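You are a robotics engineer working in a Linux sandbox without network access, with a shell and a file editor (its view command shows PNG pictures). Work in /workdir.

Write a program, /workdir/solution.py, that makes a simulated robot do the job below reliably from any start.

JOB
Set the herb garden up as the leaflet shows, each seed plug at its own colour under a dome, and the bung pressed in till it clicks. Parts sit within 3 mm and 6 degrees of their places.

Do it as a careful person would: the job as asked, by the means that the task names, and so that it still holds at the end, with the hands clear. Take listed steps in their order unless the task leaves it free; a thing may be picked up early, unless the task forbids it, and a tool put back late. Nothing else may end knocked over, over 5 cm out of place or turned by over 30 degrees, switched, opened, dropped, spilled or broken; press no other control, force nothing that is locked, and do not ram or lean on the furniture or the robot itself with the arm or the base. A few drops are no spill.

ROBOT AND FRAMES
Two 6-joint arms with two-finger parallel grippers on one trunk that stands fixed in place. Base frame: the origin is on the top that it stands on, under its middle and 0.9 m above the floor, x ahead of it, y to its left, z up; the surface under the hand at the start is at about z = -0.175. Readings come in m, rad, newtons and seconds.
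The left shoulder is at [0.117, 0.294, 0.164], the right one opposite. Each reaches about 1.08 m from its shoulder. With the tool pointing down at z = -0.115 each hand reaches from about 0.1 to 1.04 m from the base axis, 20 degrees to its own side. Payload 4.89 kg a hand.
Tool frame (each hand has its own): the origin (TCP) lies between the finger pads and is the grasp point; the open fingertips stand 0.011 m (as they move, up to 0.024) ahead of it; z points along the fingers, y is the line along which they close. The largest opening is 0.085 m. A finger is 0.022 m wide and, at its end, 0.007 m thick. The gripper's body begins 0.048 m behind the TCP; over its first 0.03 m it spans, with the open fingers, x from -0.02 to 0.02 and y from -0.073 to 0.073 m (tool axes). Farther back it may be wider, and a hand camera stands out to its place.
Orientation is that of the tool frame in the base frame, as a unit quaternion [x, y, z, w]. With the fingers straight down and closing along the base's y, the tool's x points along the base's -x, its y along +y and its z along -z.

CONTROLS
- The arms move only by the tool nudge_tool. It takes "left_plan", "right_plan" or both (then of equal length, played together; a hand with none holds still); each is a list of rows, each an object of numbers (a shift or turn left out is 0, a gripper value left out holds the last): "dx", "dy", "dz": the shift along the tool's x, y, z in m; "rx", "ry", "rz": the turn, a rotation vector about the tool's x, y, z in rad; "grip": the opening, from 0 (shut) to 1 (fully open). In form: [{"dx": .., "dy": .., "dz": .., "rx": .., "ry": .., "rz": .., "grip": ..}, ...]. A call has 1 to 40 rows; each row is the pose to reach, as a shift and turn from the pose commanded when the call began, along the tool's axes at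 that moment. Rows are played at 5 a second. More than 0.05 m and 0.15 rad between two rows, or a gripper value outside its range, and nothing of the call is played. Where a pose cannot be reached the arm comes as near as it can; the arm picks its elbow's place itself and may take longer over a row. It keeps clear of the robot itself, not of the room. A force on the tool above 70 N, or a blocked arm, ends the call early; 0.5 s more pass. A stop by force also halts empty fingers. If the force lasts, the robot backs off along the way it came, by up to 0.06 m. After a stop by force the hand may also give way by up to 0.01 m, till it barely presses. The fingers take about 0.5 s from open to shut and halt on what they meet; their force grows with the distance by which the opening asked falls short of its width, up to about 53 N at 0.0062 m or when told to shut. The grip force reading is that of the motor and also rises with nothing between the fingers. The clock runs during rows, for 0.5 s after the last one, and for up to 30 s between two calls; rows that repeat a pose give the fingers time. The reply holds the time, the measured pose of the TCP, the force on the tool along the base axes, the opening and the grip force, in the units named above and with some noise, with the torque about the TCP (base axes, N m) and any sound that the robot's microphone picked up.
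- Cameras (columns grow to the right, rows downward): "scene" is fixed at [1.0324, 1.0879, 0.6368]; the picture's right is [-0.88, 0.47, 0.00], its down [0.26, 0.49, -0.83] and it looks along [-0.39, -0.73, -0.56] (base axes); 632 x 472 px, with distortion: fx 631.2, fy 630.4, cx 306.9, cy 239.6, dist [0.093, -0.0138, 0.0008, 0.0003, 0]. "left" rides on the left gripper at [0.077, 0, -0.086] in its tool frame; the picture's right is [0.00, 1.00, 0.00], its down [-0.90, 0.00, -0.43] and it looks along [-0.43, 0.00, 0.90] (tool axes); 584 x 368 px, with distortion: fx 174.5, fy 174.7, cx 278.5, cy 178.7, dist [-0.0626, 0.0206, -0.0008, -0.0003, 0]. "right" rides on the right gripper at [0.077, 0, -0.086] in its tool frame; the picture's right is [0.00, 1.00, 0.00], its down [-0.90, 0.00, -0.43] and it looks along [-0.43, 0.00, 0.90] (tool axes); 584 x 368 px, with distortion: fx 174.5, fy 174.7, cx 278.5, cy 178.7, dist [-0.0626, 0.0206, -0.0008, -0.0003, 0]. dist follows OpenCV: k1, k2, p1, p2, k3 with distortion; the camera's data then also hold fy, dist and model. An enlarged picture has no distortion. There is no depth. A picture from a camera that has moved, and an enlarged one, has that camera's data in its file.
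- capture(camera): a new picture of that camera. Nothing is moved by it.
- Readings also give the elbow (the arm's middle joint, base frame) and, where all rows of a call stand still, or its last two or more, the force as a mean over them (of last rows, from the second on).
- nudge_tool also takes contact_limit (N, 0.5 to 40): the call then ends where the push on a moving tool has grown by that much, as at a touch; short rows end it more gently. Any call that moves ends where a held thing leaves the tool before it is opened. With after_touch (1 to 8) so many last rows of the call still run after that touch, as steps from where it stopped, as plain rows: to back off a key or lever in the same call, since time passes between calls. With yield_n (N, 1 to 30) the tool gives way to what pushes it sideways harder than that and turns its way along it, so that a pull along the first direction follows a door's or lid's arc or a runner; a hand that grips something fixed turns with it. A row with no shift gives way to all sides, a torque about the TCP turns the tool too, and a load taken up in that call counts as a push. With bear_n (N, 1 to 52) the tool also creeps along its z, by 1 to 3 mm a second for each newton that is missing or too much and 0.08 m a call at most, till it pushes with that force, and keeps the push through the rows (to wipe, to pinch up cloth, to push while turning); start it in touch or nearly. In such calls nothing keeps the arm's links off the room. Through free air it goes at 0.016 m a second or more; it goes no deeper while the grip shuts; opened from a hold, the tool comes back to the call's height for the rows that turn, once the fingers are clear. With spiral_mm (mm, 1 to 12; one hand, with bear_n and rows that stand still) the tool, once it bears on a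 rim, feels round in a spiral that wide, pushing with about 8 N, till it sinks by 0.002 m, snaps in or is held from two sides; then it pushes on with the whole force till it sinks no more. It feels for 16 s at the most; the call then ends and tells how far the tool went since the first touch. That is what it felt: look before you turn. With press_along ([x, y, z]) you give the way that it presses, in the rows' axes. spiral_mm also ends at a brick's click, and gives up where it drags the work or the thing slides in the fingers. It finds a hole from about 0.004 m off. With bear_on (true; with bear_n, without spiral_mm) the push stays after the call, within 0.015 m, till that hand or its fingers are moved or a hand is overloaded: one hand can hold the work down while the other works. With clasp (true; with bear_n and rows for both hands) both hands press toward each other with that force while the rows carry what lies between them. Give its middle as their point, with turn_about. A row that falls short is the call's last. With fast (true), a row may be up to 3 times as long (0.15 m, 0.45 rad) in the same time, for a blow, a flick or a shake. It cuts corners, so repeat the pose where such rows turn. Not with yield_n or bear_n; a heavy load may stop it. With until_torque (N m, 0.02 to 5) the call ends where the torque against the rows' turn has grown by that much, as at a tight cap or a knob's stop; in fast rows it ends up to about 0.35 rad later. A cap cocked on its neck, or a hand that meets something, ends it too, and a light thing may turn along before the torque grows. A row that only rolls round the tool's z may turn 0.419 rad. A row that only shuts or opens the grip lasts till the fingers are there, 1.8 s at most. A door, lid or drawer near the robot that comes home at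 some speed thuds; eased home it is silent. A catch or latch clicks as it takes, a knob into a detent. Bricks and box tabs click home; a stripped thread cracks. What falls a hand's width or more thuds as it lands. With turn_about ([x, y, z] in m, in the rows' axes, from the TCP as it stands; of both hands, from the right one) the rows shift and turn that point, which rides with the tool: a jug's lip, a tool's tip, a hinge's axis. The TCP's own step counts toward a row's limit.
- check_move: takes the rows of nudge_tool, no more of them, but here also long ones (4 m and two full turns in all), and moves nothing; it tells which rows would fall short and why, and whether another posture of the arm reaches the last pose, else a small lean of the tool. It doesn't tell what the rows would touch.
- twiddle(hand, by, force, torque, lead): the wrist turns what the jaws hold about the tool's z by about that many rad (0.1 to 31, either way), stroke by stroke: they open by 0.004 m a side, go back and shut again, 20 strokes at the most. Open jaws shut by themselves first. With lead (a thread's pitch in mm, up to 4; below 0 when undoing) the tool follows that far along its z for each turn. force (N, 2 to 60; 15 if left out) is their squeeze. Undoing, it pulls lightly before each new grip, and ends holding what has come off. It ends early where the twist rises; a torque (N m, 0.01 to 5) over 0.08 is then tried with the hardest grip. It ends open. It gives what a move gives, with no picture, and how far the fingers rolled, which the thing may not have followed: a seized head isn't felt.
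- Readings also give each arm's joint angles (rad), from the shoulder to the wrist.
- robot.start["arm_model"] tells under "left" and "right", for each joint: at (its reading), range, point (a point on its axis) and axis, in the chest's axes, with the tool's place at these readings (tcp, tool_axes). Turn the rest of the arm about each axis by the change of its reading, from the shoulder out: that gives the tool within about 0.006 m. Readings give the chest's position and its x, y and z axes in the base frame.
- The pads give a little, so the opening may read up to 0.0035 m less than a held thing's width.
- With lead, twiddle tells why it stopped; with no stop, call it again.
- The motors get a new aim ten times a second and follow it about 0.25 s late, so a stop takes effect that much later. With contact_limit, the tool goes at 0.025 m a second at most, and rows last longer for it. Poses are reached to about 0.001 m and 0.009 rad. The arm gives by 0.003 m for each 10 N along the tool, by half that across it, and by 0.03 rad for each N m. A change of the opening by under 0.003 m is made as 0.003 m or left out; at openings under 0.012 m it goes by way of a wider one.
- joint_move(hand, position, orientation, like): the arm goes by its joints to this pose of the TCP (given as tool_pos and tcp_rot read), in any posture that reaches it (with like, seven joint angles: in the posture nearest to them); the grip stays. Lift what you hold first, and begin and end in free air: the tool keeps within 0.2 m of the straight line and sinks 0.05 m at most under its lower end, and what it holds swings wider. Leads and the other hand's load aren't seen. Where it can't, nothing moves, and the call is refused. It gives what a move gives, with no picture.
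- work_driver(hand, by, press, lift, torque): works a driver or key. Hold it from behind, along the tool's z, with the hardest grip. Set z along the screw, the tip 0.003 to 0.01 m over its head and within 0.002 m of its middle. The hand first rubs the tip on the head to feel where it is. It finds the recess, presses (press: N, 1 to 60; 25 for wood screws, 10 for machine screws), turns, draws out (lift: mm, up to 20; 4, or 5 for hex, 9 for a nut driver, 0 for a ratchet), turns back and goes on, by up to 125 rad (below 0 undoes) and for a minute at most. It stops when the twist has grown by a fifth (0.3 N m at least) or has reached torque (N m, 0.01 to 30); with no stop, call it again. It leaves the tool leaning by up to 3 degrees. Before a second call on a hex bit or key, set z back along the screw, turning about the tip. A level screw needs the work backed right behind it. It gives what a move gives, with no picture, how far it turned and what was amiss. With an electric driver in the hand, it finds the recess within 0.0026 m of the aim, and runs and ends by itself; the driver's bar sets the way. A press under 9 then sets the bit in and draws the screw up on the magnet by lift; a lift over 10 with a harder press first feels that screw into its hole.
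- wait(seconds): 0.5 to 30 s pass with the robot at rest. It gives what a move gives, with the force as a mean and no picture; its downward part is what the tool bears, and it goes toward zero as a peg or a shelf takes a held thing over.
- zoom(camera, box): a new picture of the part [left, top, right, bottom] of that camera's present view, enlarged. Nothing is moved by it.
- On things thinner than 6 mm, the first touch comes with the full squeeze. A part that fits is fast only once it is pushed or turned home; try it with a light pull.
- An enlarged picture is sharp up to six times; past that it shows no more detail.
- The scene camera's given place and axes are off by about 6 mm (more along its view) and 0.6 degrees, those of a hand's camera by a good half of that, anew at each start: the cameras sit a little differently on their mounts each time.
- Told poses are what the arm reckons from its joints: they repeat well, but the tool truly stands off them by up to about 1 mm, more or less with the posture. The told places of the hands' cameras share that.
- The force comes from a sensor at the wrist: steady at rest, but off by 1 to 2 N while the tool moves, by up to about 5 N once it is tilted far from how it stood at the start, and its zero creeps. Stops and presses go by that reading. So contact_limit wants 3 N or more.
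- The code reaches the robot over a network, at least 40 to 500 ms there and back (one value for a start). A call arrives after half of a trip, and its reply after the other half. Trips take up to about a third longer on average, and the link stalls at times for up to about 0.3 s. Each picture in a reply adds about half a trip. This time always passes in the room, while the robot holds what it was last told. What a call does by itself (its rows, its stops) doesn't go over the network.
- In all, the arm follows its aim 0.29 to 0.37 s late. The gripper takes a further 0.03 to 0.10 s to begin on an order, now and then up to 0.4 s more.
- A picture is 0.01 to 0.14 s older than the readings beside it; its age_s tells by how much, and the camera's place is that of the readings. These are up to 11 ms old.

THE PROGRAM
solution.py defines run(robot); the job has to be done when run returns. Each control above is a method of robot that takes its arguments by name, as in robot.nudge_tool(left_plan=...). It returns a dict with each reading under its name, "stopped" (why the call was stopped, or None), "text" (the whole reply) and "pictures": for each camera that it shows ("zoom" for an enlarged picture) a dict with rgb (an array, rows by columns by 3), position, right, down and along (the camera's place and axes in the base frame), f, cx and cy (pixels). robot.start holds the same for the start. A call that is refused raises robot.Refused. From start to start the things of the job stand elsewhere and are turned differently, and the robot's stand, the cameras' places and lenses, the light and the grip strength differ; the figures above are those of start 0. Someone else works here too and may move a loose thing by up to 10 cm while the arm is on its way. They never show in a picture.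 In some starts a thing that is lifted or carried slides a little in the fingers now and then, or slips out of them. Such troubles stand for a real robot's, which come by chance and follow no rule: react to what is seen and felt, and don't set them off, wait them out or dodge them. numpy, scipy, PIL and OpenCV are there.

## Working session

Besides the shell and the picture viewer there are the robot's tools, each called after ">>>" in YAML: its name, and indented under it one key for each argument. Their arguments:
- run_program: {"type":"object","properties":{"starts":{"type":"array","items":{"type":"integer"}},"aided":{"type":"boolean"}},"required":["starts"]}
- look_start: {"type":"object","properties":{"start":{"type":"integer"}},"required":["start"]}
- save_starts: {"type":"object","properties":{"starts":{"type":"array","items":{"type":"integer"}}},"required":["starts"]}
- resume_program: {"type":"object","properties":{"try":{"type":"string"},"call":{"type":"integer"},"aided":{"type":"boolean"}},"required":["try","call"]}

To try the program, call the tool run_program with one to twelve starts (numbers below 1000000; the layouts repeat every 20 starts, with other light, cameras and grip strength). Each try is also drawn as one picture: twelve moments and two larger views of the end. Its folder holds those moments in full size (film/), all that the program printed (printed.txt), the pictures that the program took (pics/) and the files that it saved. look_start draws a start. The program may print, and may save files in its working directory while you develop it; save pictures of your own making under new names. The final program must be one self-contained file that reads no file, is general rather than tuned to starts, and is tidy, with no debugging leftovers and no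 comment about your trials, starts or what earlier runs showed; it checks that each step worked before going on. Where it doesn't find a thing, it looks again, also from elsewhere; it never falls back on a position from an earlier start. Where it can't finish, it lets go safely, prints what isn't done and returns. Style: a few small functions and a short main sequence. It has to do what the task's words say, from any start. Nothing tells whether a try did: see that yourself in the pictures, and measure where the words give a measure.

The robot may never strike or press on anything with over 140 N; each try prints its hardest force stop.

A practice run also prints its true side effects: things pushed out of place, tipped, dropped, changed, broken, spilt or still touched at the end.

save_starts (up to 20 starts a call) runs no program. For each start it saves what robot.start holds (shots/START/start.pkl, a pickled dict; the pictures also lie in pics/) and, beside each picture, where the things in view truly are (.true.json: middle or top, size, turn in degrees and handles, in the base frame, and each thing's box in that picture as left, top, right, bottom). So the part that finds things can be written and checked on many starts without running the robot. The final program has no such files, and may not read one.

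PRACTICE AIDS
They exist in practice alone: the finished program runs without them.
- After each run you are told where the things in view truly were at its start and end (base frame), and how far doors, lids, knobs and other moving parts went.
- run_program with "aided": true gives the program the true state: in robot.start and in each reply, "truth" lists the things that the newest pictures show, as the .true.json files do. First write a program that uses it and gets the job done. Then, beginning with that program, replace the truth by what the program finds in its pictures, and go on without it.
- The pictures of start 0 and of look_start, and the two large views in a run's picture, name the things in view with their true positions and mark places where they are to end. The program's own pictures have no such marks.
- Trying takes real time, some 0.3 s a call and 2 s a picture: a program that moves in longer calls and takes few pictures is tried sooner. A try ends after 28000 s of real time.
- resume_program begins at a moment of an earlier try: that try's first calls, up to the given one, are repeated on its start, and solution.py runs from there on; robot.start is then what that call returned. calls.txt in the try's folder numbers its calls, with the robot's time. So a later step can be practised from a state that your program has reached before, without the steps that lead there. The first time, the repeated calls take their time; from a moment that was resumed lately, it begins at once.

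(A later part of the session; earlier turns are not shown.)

```bash
cd /workdir && cat build.sh && cat src/a_kit.py && wc -l src/*.py
```

```text
#!/bin/bash
# build.sh [dev-file...] : sol.py = clean program, solution.py = sol.py + dev hooks
cd /workdir; cat src/[a-e]_*.py > sol.py; cat sol.py "$@" > solution.py
"""Sets up the herb garden: pump, deck, net cups, seed plugs, domes, bung, post and lamp.

Every part is found by fitting its outline to pictures of the hand cameras. It is measured
again in the fingers, eased into its place by touch and then checked by sight.
Lengths are in metres, except in the tables of shapes, which are in millimetres.
"""
from collections import Counter
from contextlib import suppress
from copy import copy
from dataclasses import dataclass
from itertools import permutations, product

import cv2
import numpy as np
from scipy.ndimage import maximum_filter
from scipy.spatial.transform import Rotation

MM = 0.001
PI = np.pi
UP = np.array([0., 0, 1])


class Stuck(Exception):
    """The job cannot go on."""


class Slipped(Exception):
    """A part has left the fingers; the arguments are the poses from which it may have fallen."""


# ---------------------------------------------------------------- frames

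def frame(place=(0, 0, 0), turn=(0, 0, 0)):
    """The 4x4 frame with this origin and this rotation vector."""
    result = np.eye(4)
    result[:3, :3] = cv2.Rodrigues(np.array(turn, float))[0]
    result[:3, 3] = place
    return result


def spin(yaw):
    return frame(turn=(0, 0, yaw))


def raised(pose, height):
    return frame((0, 0, height)) @ pose


def carry(pose, points):
    return np.asarray(points) @ pose[:3, :3].T + pose[:3, 3]


def turn_of(pose):
    return Rotation.from_matrix(pose[:3, :3]).as_rotvec()


def gap(pose, other):
    return np.linalg.norm(pose[:3, 3] - other[:3, 3])


def skew(pose, other):
    return np.linalg.norm(turn_of(inverse(pose) @ other))


def unit(vectors):
    return vectors / (np.linalg.norm(vectors, axis=-1, keepdims=True) + 1e-12)


def wrap(angle):
    return (angle + PI) % (2 * PI) - PI


inverse = np.linalg.inv


# ---------------------------------------------------------------- the kit

# hue, its tolerance (degrees), least and most saturation, least and most brightness
COLOURS = {
    'sage': (142, 38, .12, .5, .15, 1), 'cream': (0, 360, 0, .28, .45, 1),
    'black': (0, 360, 0, .6, 0, .2), 'dark': (0, 360, 0, .8, 0, .55),
    'teal': (184, 16, .25, 1, .4, 1), 'orange': (33, 14, .48, 1, .62, 1),
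    'green': (112, 20, .28, 1, .35, 1), 'yellow': (52, 12, .42, 1, .55, 1),
    'red': (2, 12, .58, 1, .45, 1), 'purple': (272, 24, .28, 1, .3, 1),
    'blue': (219, 11, .45, 1, .4, 1), 'pale': (0, 360, 0, .3, .3, 1),
    'any': (0, 360, 0, 1, 0, 1),
}
SAGE = np.array([.88, 1.15, .97])    # the tank's red, green and blue in neutral light
SEEDS = ('green', 'yellow', 'red', 'purple', 'blue')
KIT = ('pump', 'deck', *['cup'] * 5, *SEEDS, *['dome'] * 5, 'bung', 'post', 'lamp')


def block(colour, width, depth, z0, z1, x=0, y=0, corner=0, wall=0):
    """An upright prism: a rectangle grown by a radius that may change from z0 to z1."""
    return [x, y, width / 2 - corner, depth / 2 - corner, corner, corner, z0, z1, wall], colour


def cone(colour, r0, r1, z0, z1, x=0, y=0, wall=0):
    return [x, y, 0, 0, r0, r1, z0, z1, wall], colour


def outline(x, y, half_x, half_y, radius, z):
    """Points with tangents round a rounded rectangle."""
    rows = []
    for k, (out, half) in enumerate([(half_x, half_y), (half_y, half_x)] * 2):
        normal, along = np.exp(.5j * PI * k), np.exp(.5j * PI * (k + 1))
        count = int(np.clip(half / (5 * MM), 4, 14))
        for s in np.linspace(-half, half, count + 2)[1:-1] if half else ():
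            rows.append((normal * (out + radius) + along * s, along))
        count = 4 if half_x or radius < 6 * MM else 8
        for a in np.exp(.5j * PI * (np.arange(count) + .5) / count) if radius > 0 else ():
            rows.append((normal * (out + radius * a) + along * half, along * a))
    return np.array([[x + p.real, y + p.imag, z, t.real, t.imag, 0] for p, t in rows])


def line(start, end, pitch):
    start, end = np.array(start), np.array(end)
    length = np.linalg.norm(end - start)
    steps = np.linspace(0, 1, int(np.clip(length / pitch, 3, 16)) + 2)[1:-1, None]
    return np.hstack([start + steps * (end - start), 0 * steps + (end - start) / length])


class Shape:
    """A part as a list of prisms. Flat ones are marks and holes."""

    def __init__(self, *pieces, turns=0, lean=0):
        self.prisms = np.array([piece[0] for piece in pieces], float) * MM
        self.colours = [list(COLOURS).index(piece[1]) for piece in pieces]
        self.solids = self.prisms[self.prisms[:, 7] > self.prisms[:, 6]]
        self.turns = turns      # ways round in which it looks the same; 0 for a round part
        self.stance = frame(turn=(lean, 0, 0))
        self.rims = np.vstack([self.tinted(rim, k) for k, p in enumerate(self.prisms) for rim in self.edges_of(*p)])
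        self.rims = self.rims[np.unique(self.rims[:, :3].round(5), axis=0, return_index=True)[1]]
        self.crown = np.array([carry(spin(k), (.7 * self.prisms[-1, 5], 0, self.prisms[-1, 7])) for k in range(6)])
        self.radius = np.hypot(*self.rims[:, :2].T).max()
        self.pitch = np.clip(self.radius / 12, 2 * MM, 10 * MM)
        self.middle = (self.rims[:, :3].min(0) + self.rims[:, :3].max(0)) / 2
        self.span = np.linalg.norm(self.rims[:, :3] - self.middle, axis=1).max()

    @staticmethod
    def edges_of(x, y, half_x, half_y, r0, r1, z0, z1, _):
        yield outline(x, y, half_x, half_y, r0, z0)
        yield outline(x, y, half_x, half_y, r1, z1)
        for a, b in product((x - half_x, x + half_x), (y - half_y, y + half_y)) if z1 > z0 and not r0 else ():
            yield line((a, b, z0), (a, b, z1), 8 * MM)

    def tinted(self, edge, prism):
        return np.c_[edge, np.full(len(edge), self.colours[prism])]

    def edges(self, eye):
        """Rows of point, tangent and colour: the rims, and the flanks of round pieces as the eye sees them."""
        rows = [self.rims]
        for k, (x, y, half_x, _, r0, r1, z0, z1, _) in enumerate(self.prisms):
            if half_x or z1 - z0 < 5 * MM:
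                continue
            sight = complex(eye[0] - x, eye[1] - y)
            cosine = (r0 + (r1 - r0) * (eye[2] - z0) / (z1 - z0)) / max(abs(sight), 1e-6)
            for side in (-1, 1) if abs(cosine) < 1 else ():
                u = sight / abs(sight) * np.exp(1j * side * np.arccos(cosine))
                rows.append(self.tinted(line((x + r0 * u.real, y + r0 * u.imag, z0),
                                             (x + r1 * u.real, y + r1 * u.imag, z1), 3 * MM), k))
        return np.vstack(rows)

    def distance(self, points):
        """From each point to the solid; below zero inside it."""
        x, y, half_x, half_y, r0, r1, z0, z1, wall = self.solids.T
        px, py, pz = (points[..., k, None] for k in range(3))
        dx, dy = abs(px - x) - half_x, abs(py - y) - half_y
        side = np.hypot(np.maximum(dx, 0), np.maximum(dy, 0)) + np.minimum(np.maximum(dx, dy), 0)
        side -= r0 + (r1 - r0) * np.clip((pz - z0) / (z1 - z0), 0, 1)
        side = np.where(wall > 0, abs(side + wall / 2) - wall / 2, side)
        end = np.maximum(z0 - pz, pz - z1)
        return (np.hypot(np.maximum(side, 0), np.maximum(end, 0)) + np.minimum(np.maximum(side, end), 0)).min(-1)


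HOLES = [(-92, 24), (0, 24), (92, 24), (-46, -26), (46, -26)]
MARKS = [(x, 54 * np.sign(y)) for x, y in HOLES]
BUNG_HOLE, CRADLE, SOCKET = (100, -38), (-60, 0), (0, 83)

SHAPES = {
    'tank': Shape(block('sage', 252, 132, 0, 70, wall=2), block('sage', 241.6, 121.6, 67, 67),
                  block('sage', 234, 114, 62, 62), block('sage', 34, 34, 0, 70, *SOCKET, wall=7.15),
                  block('sage', 19.3, 19.3, 70, 70, *SOCKET), block('cream', 42, 42, 13, 22, *CRADLE, wall=2),
                  block('cream', 33.4, 33.4, 20.6, 20.6, *CRADLE), turns=1),
    'deck': Shape(block('cream', 240, 120, 0, 6), block('cream', 11, 33, 6, 25.5, 0, -29),
                  cone('cream', 7.7, 7.7, 6, 6, *BUNG_HOLE), *[cone('cream', 16.5, 16.5, 6, 6, *h) for h in HOLES],
                  *[block('cream', 30, 7, 6, 6, *m) for m in MARKS], turns=1),
    'lamp': Shape(block('sage', 30, 30, 0, 20.5), block('sage', 30, 30, 20.5, 26),
                  block('sage', 21.5, 69, 9, 25, 0, -49.5), block('sage', 16.4, 16.4, 0, 0),
                  block('cream', 150, 40, 0, 0, 0, -72), block('sage', 170, 55, 0, 9, 0, -72, corner=20.5), turns=1),
    'post': Shape(block('any', 16, 16, 0, 142.7), block('pale', 11.8, 11.8, 145.5, 145.5), turns=4),
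    'leaflet': Shape(block('pale', 420, 300, -1, 0, 0, 156), turns=1, lean=1.035),
    'lee': Shape(block('any', 480, 400, -10, 25, 0, 200), turns=1),     # the ground that the leaflet hides
    'obstacle': Shape(cone('any', 60, 60, -400, 0)),                    # something unseen that a hand has met
    'pump': Shape(cone('dark', 14.7, 16, 0, 2), cone('dark', 16, 16, 2, 32), cone('dark', 16, 13, 32, 36),
                  *[cone('dark', 16.1, 16.1, z, z) for z in (12.3, 16.4, 20.5)], cone('teal', 4, 4, 36, 43)),
    'cup': Shape(cone('dark', 12.5, 15, 0, 31), cone('dark', 22.4, 22.4, 31.5, 32.5),
                 cone('dark', 18.7, 18.7, 32.5, 38.5), cone('dark', 18.7, 16.9, 38.5, 41.3),
                 cone('black', 14.6, 14.6, 41.3, 41.3)),
    'dome': Shape(cone('pale', 22.3, 22.3, 0, 19), cone('pale', 22.3, 15.9, 19, 32.3),
                  cone('pale', 11.8, 11.8, 32.3, 32.3)),
    'bung': Shape(cone('orange', 7.4, 7.4, 0, 6), cone('orange', 11, 11, 6, 19.5), cone('orange', 11, 9.1, 19.5, 22.3)),
    **{seed: Shape(cone('dark', 9.7, 12.3, 0, 36), cone(seed, 8.5, 8.5, 36, 53.1), cone(seed, 8.5, 7.6, 53.1, 54.4))
       for seed in SEEDS},
}


@dataclass(eq=False)
class Thing:
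    kind: str
    pose: np.ndarray
    score: float = 0
    sought: bool = False    # whether it has been searched for with its tilt left free

    @property
    def shape(self):
        return SHAPES[self.kind]

    @property
    def middle(self):
        return carry(self.pose, self.shape.middle)

    @property
    def tilt(self):
        return np.arccos(np.clip(self.pose[2, 2], -1, 1))

    @property
    def is_distinct(self):
        """Whether it was seen clearly enough to count. Straight edges of any kind are easily taken for a post."""
        return self.score > (.5 if self.kind == 'post' else .33)

    def points(self):
        return carry(self.pose, self.shape.rims[:, :3])

    def distance(self, points):
        return self.shape.distance(carry(inverse(self.pose), points))

    def hides(self, points, sight, spread):
        """Which of the rising lines of sight from these points pass through the thing or close by it."""
        heights = self.points()[:, 2]
        enter, leave = (np.clip((z - points[:, 2:]) / np.maximum(sight[:, 2:], .05), MM, .3)
                        for z in (heights.min(), heights.max()))
        steps = enter + (leave - enter) * np.linspace(0, 1, 24) ** 2
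        return (self.distance(points[:, None] + sight[:, None] * steps[..., None]) < spread * steps - .15 * MM).any(1)

    def overlaps(self, other):
        """Whether this thing's axis runs into the other."""
        axis = carry(self.pose, np.linspace(.1, .9, 7)[:, None] * UP * self.shape.rims[:, 2].max())
        return other.distance(axis).min() < 2 * MM
  249 src/a_kit.py
  386 src/b_sight.py
  196 src/c_arm.py
  339 src/d_job.py
  501 src/e_main.py
 1671 total
```

```bash
cd /workdir && cat src/b_sight.py
```

```text
# ---------------------------------------------------------------- sight

# likely errors: shift along x, y, z, turn about x, y, z, size, and squeeze along y
STANDING = np.array([20 * MM, 20 * MM, 3 * MM, 0, 0, .2, 0, 0])
LOOSE = np.array([20 * MM, 20 * MM, 3 * MM, 0, 0, .2, .02, 0])
LYING = np.array([20 * MM, 20 * MM, .7 * MM, 0, 0, .2, .02, 0])
FALLEN = np.array([20 * MM, 20 * MM, 20 * MM, .3, .3, .3, 0, 0])
SEATED = np.array([4 * MM, 4 * MM, 0, 0, 0, .02, 0, 0])
PLACED = np.array([2 * MM, 2 * MM, 2 * MM, .03, .03, .03, .01, 0])
IN_HAND = np.array([1.5 * MM, .5 * MM, 3 * MM, .01, .06, .01, .03, .1])
MOUNTING = np.array([4 * MM, 4 * MM, 8 * MM, .008, .008, .008])


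def finger_reach(opening):
    """How far the fingertips stand ahead of the TCP."""
    return np.interp(opening / MM, (0, 13, 26, 43, 60, 85), (24.1, 24.6, 23.9, 22.4, 19.3, 11.1)) * MM


def grain(image, floor):
    """Per pixel, the doubled direction of the edge's normal as a complex number; its size is near 1 on a clear edge."""
    x, y = cv2.Sobel(image, -1, 1, 0, scale=1 / 8), cv2.Sobel(image, -1, 0, 1, scale=1 / 8)
    xx, yy, xy = (cv2.GaussianBlur(cv2.transform(term, np.ones((1, 3))), (0, 0), .9) for term in (x * x, y * y, x * y))
    return (xx - yy + 2j * xy) / (xx + yy + floor)


class View:
    """A picture of a hand camera. The correction to its told frame and its colour cast are shared by all of them."""

    def __init__(self, picture, tool, opening, correction, cast):
        self.told = np.eye(4)
        self.told[:3] = np.transpose([picture[key] for key in ('right', 'down', 'along', 'position')])
        self.correction, self.cast = correction, cast
        self.focus = np.array([picture['f'], picture.get('fy', picture['f'])])
        self.centre = np.array([picture['cx'], picture['cy']])
        self.bend = picture.get('dist', np.zeros(5))
        self.raw = np.asarray(picture['rgb'], np.float32) + .5
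        self.size = np.array(self.raw.shape[1::-1])
        self.clear = self.past_fingers(inverse(tool) @ self.told, opening)
        self.develop()

    def develop(self):
        """Takes out the colour cast and any gross error of exposure, then marks colours and edges."""
        rgb = np.float32(self.raw / self.cast / self.raw.mean() * np.clip(self.raw.mean() / 255, .4, .62))
        self.image = cv2.GaussianBlur(np.sqrt(rgb) * 255, (0, 0), .8)
        self.hsv = cv2.cvtColor(cv2.GaussianBlur(np.minimum(rgb, 1), (0, 0), .8), cv2.COLOR_RGB2HSV)
        hue, saturation, value = self.hsv.transpose(2, 0, 1)
        self.masks = np.dstack([(abs((hue - h + 180) % 360 - 180) <= spread) & (s0 <= saturation) & (saturation <= s1)
                                & (v0 <= value) & (value <= v1 + .01)
                                for h, spread, s0, s1, v0, v1 in COLOURS.values()])
        self.near = cv2.dilate(self.masks.astype(np.uint8), np.ones((5, 5), np.uint8))
        self.grain = grain(self.image, 4)
        return self

    def past_fingers(self, mount, opening):
        """The pixels whose line of sight passes the gripper."""
        u, v = np.meshgrid(*map(np.arange, self.size))
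        rays = np.dstack([(np.dstack([u, v]) - self.centre) / self.focus, np.ones(u.shape)]) @ mount[:3, :3].T
        length = (mount[0, 3] - 15 * MM) / np.maximum(-rays[..., 0], 1e-6)
        y, z = 1.4 * length * rays[..., 1], mount[2, 3] + length * rays[..., 2]
        return (z > finger_reach(opening) + 3 * MM) | ((abs(y) < opening / 2) & (z > -48 * MM))

    def plain(self):
        """The same picture with colours left out of account, which glare and shade would spoil."""
        view = copy(self)
        view.near = np.ones_like(self.near)
        return view

    def without(self, things):
        """The same picture with the edges of these things struck out."""
        struck = np.zeros(self.clear.shape, np.uint8)
        for thing in things:
            points, tangents, _ = self.facing(thing, [other for other in things if other is not thing])
            ends = self.project(points[:, None] + tangents[:, None] * np.array([[-1], [1]]) * thing.shape.pitch)
            cv2.polylines(struck, np.int32(np.clip(ends, -1e4, 1e4).round()), False, 1, 4)
        view = copy(self)
        view.near = self.near * (1 - struck)[..., None]
        return view

    @property
    def pose(self):
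        return self.told @ frame(self.correction[:3], self.correction[3:])

    def project(self, points):
        local = carry(inverse(self.pose), points)
        flat = local[..., :2] / np.maximum(local[..., 2:], MM)
        if self.bend[0]:
            k1, k2, p1, p2, _ = self.bend
            square = (flat ** 2).sum(-1, keepdims=True)
            flat = flat * (1 + k1 * square + k2 * square ** 2 + 2 * (flat @ (p2, p1))[..., None]) + square * (p2, p1)
        return flat * self.focus + self.centre

    def read(self, pixels):
        """The index of these pixels and whether each shows the room."""
        inside = np.clip(pixels, 2, self.size - 3)
        u, v = np.moveaxis(np.rint(inside).astype(int), -1, 0)
        return (v, u), self.clear[v, u] & (inside == pixels).all(-1)

    def sample(self, layers, points):
        index, seen = self.read(self.project(points))
        return layers[index], seen

    def pixel(self, point):
        """The size of a pixel at this point."""
        return max(carry(inverse(self.pose), point)[2], .05) / self.focus[0]

    def facing(self, thing, others=()):
        """Points, tangents and colours of the edges that face the camera."""
        eye = self.pose[:3, 3]
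        rows = thing.shape.edges(carry(inverse(thing.pose), eye))
        points = carry(thing.pose, rows[:, :3])
        sight = unit(eye - points)
        free = ~np.any([other.hides(points, sight, .03 * (other is not thing)) for other in (thing, *others)], axis=0)
        return points[free], rows[free, 3:6] @ thing.pose[:3, :3].T, rows[free, 6].astype(int)

    def normals(self, points, tangents):
        along = self.project(points + 1e-4 * tangents) - self.project(points)
        return np.exp(1j * np.arctan2(along[:, 0], -along[:, 1]))

    def edges(self, thing, others=()):
        """The same, with the normals in the picture in place of the tangents."""
        points, tangents, colours = self.facing(thing, others)
        return points, self.normals(points, tangents), colours

    def telling(self, thing, others=()):
        """Points, tangents, colours and weights of edges; the outline counts most, and all directions count alike."""
        points, tangents, colours = self.facing(thing, others)
        sight = unit(points - self.pose[:3, 3])
        across = np.cross(sight, tangents)
        aside = unit(across)
        depths = np.linspace(-1, 1, 21)[:, None, None] * thing.shape.span * sight
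        outer = np.any([thing.distance(points + side * aside + depths).min(0) > 0 for side in (-MM, MM)], axis=0)
        weights = np.where(outer, 1, .4) * (across ** 2).sum(1)
        weights /= (abs(aside @ aside.T) > .85) @ weights + 8
        return points, tangents, colours, weights

    def evidence(self, pixels, normals, colours):
        """How clearly each pixel shows an edge of that direction and colour, and whether it is in view."""
        index, seen = self.read(pixels)
        return (self.grain[index] / normals ** 2).real * self.near[(*index, colours)] * seen, seen

    def match(self, thing, width, others):
        """Shifts the thing's edges as a whole onto the picture's, then pairs each point with an edge near it."""
        points, normals, colours = self.edges(thing, others)
        pixels = self.project(points)
        width = np.clip(width / self.pixel(thing.pose[:3, 3]), 1.5, 60)
        if width > 3 and len(points):
            spokes = pixels - pixels.mean(0)
            spokes /= np.linalg.norm(spokes, axis=1).max() + 1
            ranges = [np.linspace(-1, 1, 2 * min(int(width / 1.5), most) + 1) for most in (12, 12, 3)]
            moves = np.array(list(product(*ranges)))
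            trials = pixels + width * (moves[:, None, :2] + .6 * moves[:, None, 2:] * spokes)
            scores = self.evidence(trials[:, ::2], normals[::2], colours[::2])[0].sum(1)
            pixels, width = trials[np.argmax(scores * (1 - .1 * (moves ** 2).sum(1)))], max(3, width / 3)
        seen = self.read(pixels)[1]
        points, pixels, normals = points[seen], pixels[seen], normals[seen]
        steps = np.arange(-np.ceil(width) - 1, np.ceil(width) + 1.1, .5)
        probes = (pixels @ (1, 1j))[:, None] + normals[:, None] * (steps[:, None] + (-1.5j, 0, 1.5j)).ravel()
        if not len(points):
            return points, pixels, pixels, np.zeros(0)
        profile = cv2.remap(self.image, np.float32(probes.real), np.float32(probes.imag), cv2.INTER_LINEAR,
                            borderMode=cv2.BORDER_REPLICATE).reshape(len(points), -1, 3, 3).mean(2)
        slope, steps = np.linalg.norm(profile[:, 2:] - profile[:, :-2], axis=2), steps[1:-1]
        best = np.clip(np.argmax(slope * np.exp(-.7 * (steps / width) ** 2), axis=1), 1, len(steps) - 2)
        before, peak, after = (slope[np.arange(len(points)), best + k] for k in (-1, 0, 1))
        offset = steps[best] + .5 * np.clip(.5 * (before - after) / np.minimum(before - 2 * peak + after, -1e-6), -1, 1)
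        normals = np.c_[normals.real, normals.imag]
        weights = peak ** 2 / (peak ** 2 + 25) * (peak >= np.maximum(before, after))
        return carry(inverse(thing.pose), points), pixels + offset[:, None] * normals, normals, weights


def judge(thing, views, others=(), doubt=.15):
    """How well the pictures show the thing, from 0 to 1. The doubt counts against one that is mostly out of view."""
    total = np.zeros(2)
    for view in views:
        points, normals, colours = view.edges(thing, others)
        count = max(len(points), .3 * len(thing.shape.rims))
        total += np.sum(view.evidence(view.project(points), normals, colours), axis=1) / count
    return total[0] / (total[1] + doubt * len(views))


def all_round(thing, views, others):
    """Like judge, but less easily taken in by clutter."""
    total = np.zeros(2)
    for view in views:
        points, tangents, colours, weights = view.telling(thing, others)
        evidence, seen = view.evidence(view.project(points), view.normals(points, tangents), colours)
        total += np.array([evidence, seen * (.3 + .7 * view.sample(view.near[..., -1], points)[0])]) @ weights
    return total[0] / (total[1] + .3 * len(views))


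def crowned(shape, views, places):
    """For a round part that stands at these places, the share of the pictures that show the colour of its top."""
    if shape.turns:
        return 1
    shown, seen = np.swapaxes([view.sample(view.near[..., shape.colours[-1]], places[..., None, :] + shape.crown)
                               for view in views], 0, 1)
    return np.minimum(2 * (shown * seen).mean(-1), 1).sum(0) / np.maximum(seen.any(-1).sum(0), 1)


def tip_shown(thing, view, others):
    """For a part with a coloured tip, how far the picture has that colour at the tip and nowhere else."""
    shape, scale = thing.shape, view.pixel(thing.middle)
    tip = thing.points()[shape.rims[:, 6] == shape.colours[-1]]
    pixels = np.argwhere(view.masks[..., shape.colours[-1]] & view.clear)[:, ::-1]
    pixels = pixels[np.linalg.norm(pixels - view.project(thing.middle), axis=1) * scale < 1.4 * shape.span]
    if len(pixels) * scale ** 2 < (3 * MM) ** 2:
        return np.sum(view.facing(thing, others)[2] == shape.colours[-1]) < .3 * len(tip)
    reach = np.linalg.norm(tip - tip.mean(0), axis=1).max() + 2 * MM
    return np.mean(np.linalg.norm(pixels - view.project(tip.mean(0)), axis=1) * scale < reach)


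def fit(thing, views, widths, freedom, others=(), pivot=None, camera=None):
    """Moves the thing onto its edges, which are sought within ever smaller widths (mm).

    Freedom holds its likely errors about the pivot. A camera's correction, if given, is fitted along with it.
    """
    first = thing.pose
    pivot = frame(first[:3, 3]) if pivot is None else pivot
    scale = np.r_[freedom, [] if camera is None else MOUNTING]
    scale[5] *= thing.shape.turns > 0 or abs(first[2, 2]) < .9
    state = np.r_[np.zeros(8), [] if camera is None else camera / MOUNTING]

    def apply(change):
        size = np.diag(1 + change[6] * np.array([1, 1, 1, 0]) - (0, change[7], 0, 0))
        thing.pose = pivot @ frame(change[:3], change[3:6]) @ size @ inverse(pivot) @ first
        if camera is not None:
            camera[:] = change[8:]

    def misfit(state):
        apply(state * scale)
        return np.concatenate([((view.project(carry(thing.pose, points)) - pixels) * normals).sum(1)
                               for view, (points, pixels, normals, _) in zip(views, pairs)])

    for width in widths:
        pairs = [view.match(thing, width * MM, others) for view in views]
        strength = np.concatenate([pair[3] for pair in pairs])
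        slack = np.concatenate([np.full(len(pair[3]), max(.6, .15 * width * MM / view.pixel(first[:3, 3])))
                                for view, pair in zip(views, pairs)])
        slopes = np.transpose([misfit(state + step) - misfit(state) for step in 1e-3 * np.eye(len(state))]) / 1e-3
        for _ in range(5):
            error = misfit(state)
            weighted = slopes.T * strength / (slack ** 2 + error ** 2) / 4
            state = state - np.linalg.solve(weighted @ slopes + np.eye(len(state)), weighted @ error + state)
        apply(state * scale)
    thing.score = judge(thing, views, others)
    state[6:8] = 0
    apply(state * scale)
    return thing


def ground(centre, reach, step, height):
    """A square grid of points at one height."""
    x, y = np.meshgrid(*[np.arange(c - reach, c + reach + step / 2, step) for c in centre[:2]])
    return np.dstack([x, y, np.full(x.shape, height)])


def around(centre, reach):
    """The corners of a level square."""
    return ground(centre, reach, 2 * reach, centre[2]).reshape(-1, 3)


def table_height(views, guess):
    """The height at which the pictures agree best."""
    def agreement(height):
        grid = ground(np.mean([view.pose[:3, 3] for view in views], axis=0), .55, 5 * MM, height)
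        total = count = 0
        for view in views:
            colour, seen = view.sample(cv2.GaussianBlur(view.image, (0, 0), 1), grid)
            detail = colour - cv2.GaussianBlur(colour, (0, 0), 2)
            total = total + detail / (np.linalg.norm(detail, axis=2, keepdims=True) + 2) * seen[..., None]
            count = count + (np.linalg.norm(detail, axis=2) / (np.linalg.norm(detail, axis=2) + 2) * seen) ** 2
        return ((total ** 2).sum() - count.sum()) / count.sum()
    return max(guess + np.arange(-.2, .2, 5 * MM), key=agreement)


def patchiness(views, spot):
    """How much the colour varies round a spot on the table; it is low where there is no rim and no part."""
    samples = [view.sample(view.image, ground(spot, .03, .005, spot[2])) for view in views]
    return min((np.linalg.norm(colour.std((0, 1))) for colour, seen in samples if seen.all()), default=np.inf)


def colour_cast(views, tank):
    """A camera's gains for red, green and blue, judged by the better lit half of the tank's inside."""
    inside = carry(tank.pose, ground((0, 0), .05, .005, .06))
    colours = np.vstack([colour[seen] for colour, seen in (view.sample(view.raw, inside) for view in views)])
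    gains = np.median(unit(colours[colours[:, 1] >= np.median(colours[:, 1])] / SAGE), axis=0)
    return np.clip(gains / gains.mean(), .75, 1.3)


def edge_map(views, grid, colour):
    """The grain of the level plane through the grid, beside one colour, as a mean over the pictures."""
    total, count = 0, .3 * np.sqrt(len(views))
    for view in views:
        pixels = np.float32(view.project(grid))
        seen = view.read(pixels)[1]
        if seen.any():
            stretch = np.median(np.linalg.norm(np.gradient(pixels, axis=0), axis=2)[seen])
            image = cv2.GaussianBlur(view.image, (0, 0), stretch / 2)
            near = cv2.blur(np.float32(view.near[..., colour]), (int(2 * stretch) | 1,) * 2)
            plane = cv2.remap(image, pixels, None, cv2.INTER_LINEAR, borderMode=cv2.BORDER_REPLICATE)
            total = total + grain(plane, 12) * (cv2.remap(near, pixels, None, cv2.INTER_NEAREST) > .1) * seen
            count = count + seen
    return np.complex64(total / count * np.ones(grid.shape[:2]))


def correlate(field, offsets, tangents, weights=1):
    """For each cell of an edge map, the support for edges at these offsets from it."""
    cells, along = np.rint(offsets[:, :2]).astype(int), tangents[:, :2] @ (1, 1j)
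    half = abs(cells).max(initial=0)
    kernel = np.zeros((2 * half + 1,) * 2, np.complex64)
    np.add.at(kernel, (cells[:, 1] + half, cells[:, 0] + half), -weights * np.exp(2j * np.angle(along)))
    return sum(cv2.filter2D(part(field).copy(), -1, part(kernel).copy(), borderType=cv2.BORDER_CONSTANT)
               for part in (np.real, np.imag))


def find(kind, views, level, count, centre=(.45, 0), reach=.8):
    """Candidates for things of one kind that stand on the level, the likeliest first."""
    shape = SHAPES[kind]
    step = np.clip(shape.radius / 24, 2 * MM, 9 * MM)
    model = Thing(kind, shape.stance)
    points, tangents = model.points(), shape.rims[:, 3:6] @ shape.stance[:3, :3].T
    heights = np.round(points[:, 2] / (2 * step)) * 2 * step
    usable = (abs(tangents[:, 2]) < .1) & (model.distance(points + 2 * MM * UP) > .5 * MM)
    yaws = np.arange(0, 2 * PI / shape.turns, 1.3 * step / shape.radius) if shape.turns else [0]
    grid = ground(centre, reach, step, level)
    scores = np.zeros((len(yaws), *grid.shape[:2]), np.float32)
    for height, colour in set(zip(heights[usable], shape.rims[usable, 6])):
        group = usable & (heights == height) & (shape.rims[:, 6] == colour)
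        field = edge_map(views, grid + (0, 0, points[group, 2].mean()), int(colour))
        for score, yaw in zip(scores, yaws):
            score += correlate(field, carry(spin(yaw), points[group]) / step, carry(spin(yaw), tangents[group]))
    scores /= usable.sum()
    likely = scores.max(0) > .1
    scores[:, likely] *= crowned(shape, views, grid[likely])
    peaks = np.argwhere((scores == maximum_filter(scores, (min(len(yaws), 15), 7, 7), mode='wrap')) & (scores > .1))
    found = [Thing(kind, frame(grid[row, column], (0, 0, yaws[turn])) @ shape.stance)
             for turn, row, column in peaks[np.argsort(-scores[tuple(peaks.T)])[:count]]]
    for thing in found:
        fit(thing, views, max(shape.radius / MM, 20) / np.array([6, 12, 24, 48, 80]), STANDING)
        thing.score *= crowned(shape, views, thing.pose[:3, 3])
    return sorted(found, key=lambda thing: -thing.score)


def tumbles(kind, step):
    """The ways in which a part may lie after a fall."""
    shape = SHAPES[kind]
    angle = 3 * max(step, 1.7 * MM) / shape.span
    tilts = {'post': (PI / 2, 1.3, 1, 0), 'deck': (0,), 'lamp': (0, PI)}
    for tilt in tilts.get(kind, np.linspace(0, PI, int(PI / angle) + 1)):
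        count = int(2 * PI / angle * (1 if shape.turns else np.sin(tilt))) + 1
        for yaw in np.arange(count) * 2 * PI / count:
            yield spin(yaw) @ frame(turn=(0, tilt, 0)) @ frame(-shape.middle)


def find_fallen(kind, view, centre, reach, count):
    """Rough candidates for a part that lies in any way on the level of the centre."""
    shape, eye = SHAPES[kind], view.pose[:3, 3]
    step = 3 * MM if shape.turns else np.clip(reach / 70, 1.2 * MM, 2.2 * MM)
    middle = centre + min(shape.radius, .015) * UP
    grid = ground(middle, reach + shape.span, step, middle[2])
    fields = {colour: edge_map([view], grid, colour) for colour in set(shape.colours)}

    def flat(points):
        return eye + (points - eye) * (middle[2] - eye[2]) / (points[..., 2:] - eye[2])

    def laid(turn, point):
        """The part turned so, resting on the level, with its middle on the line of sight to the point."""
        height = centre[2] - Thing(kind, turn).points()[:, 2].min()
        return Thing(kind, frame(eye + (point - eye) * (height - eye[2]) / (point[2] - eye[2])) @ turn)

    turns, scores = list(tumbles(kind, step)), []
    for turn in turns:
        points, tangents, colours, weights = view.telling(laid(turn, middle))
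        offsets, tangents = (flat(points) - middle) / step, flat(points + 1e-4 * tangents) - flat(points)
        scores.append(sum(correlate(field, *(rows[colours == colour] for rows in (offsets, tangents, weights)))
                          for colour, field in fields.items()) / (weights.sum() + .4))
    scores = np.array(scores) * (np.linalg.norm(grid - middle, axis=2) < reach * 1.2)
    axes, found = np.array(turns)[:, :3, 0 if shape.turns == 1 else 2], []
    while len(found) < count and scores.max() > .1:
        turn, row, column = np.unravel_index(scores.argmax(), scores.shape)
        found.append(laid(turns[turn], grid[row, column]))
        alike = axes @ axes[turn] > (.8 if reach < .1 else -2)
        scores[alike, max(row - 5, 0):row + 6, max(column - 5, 0):column + 6] = 0
    return found
```

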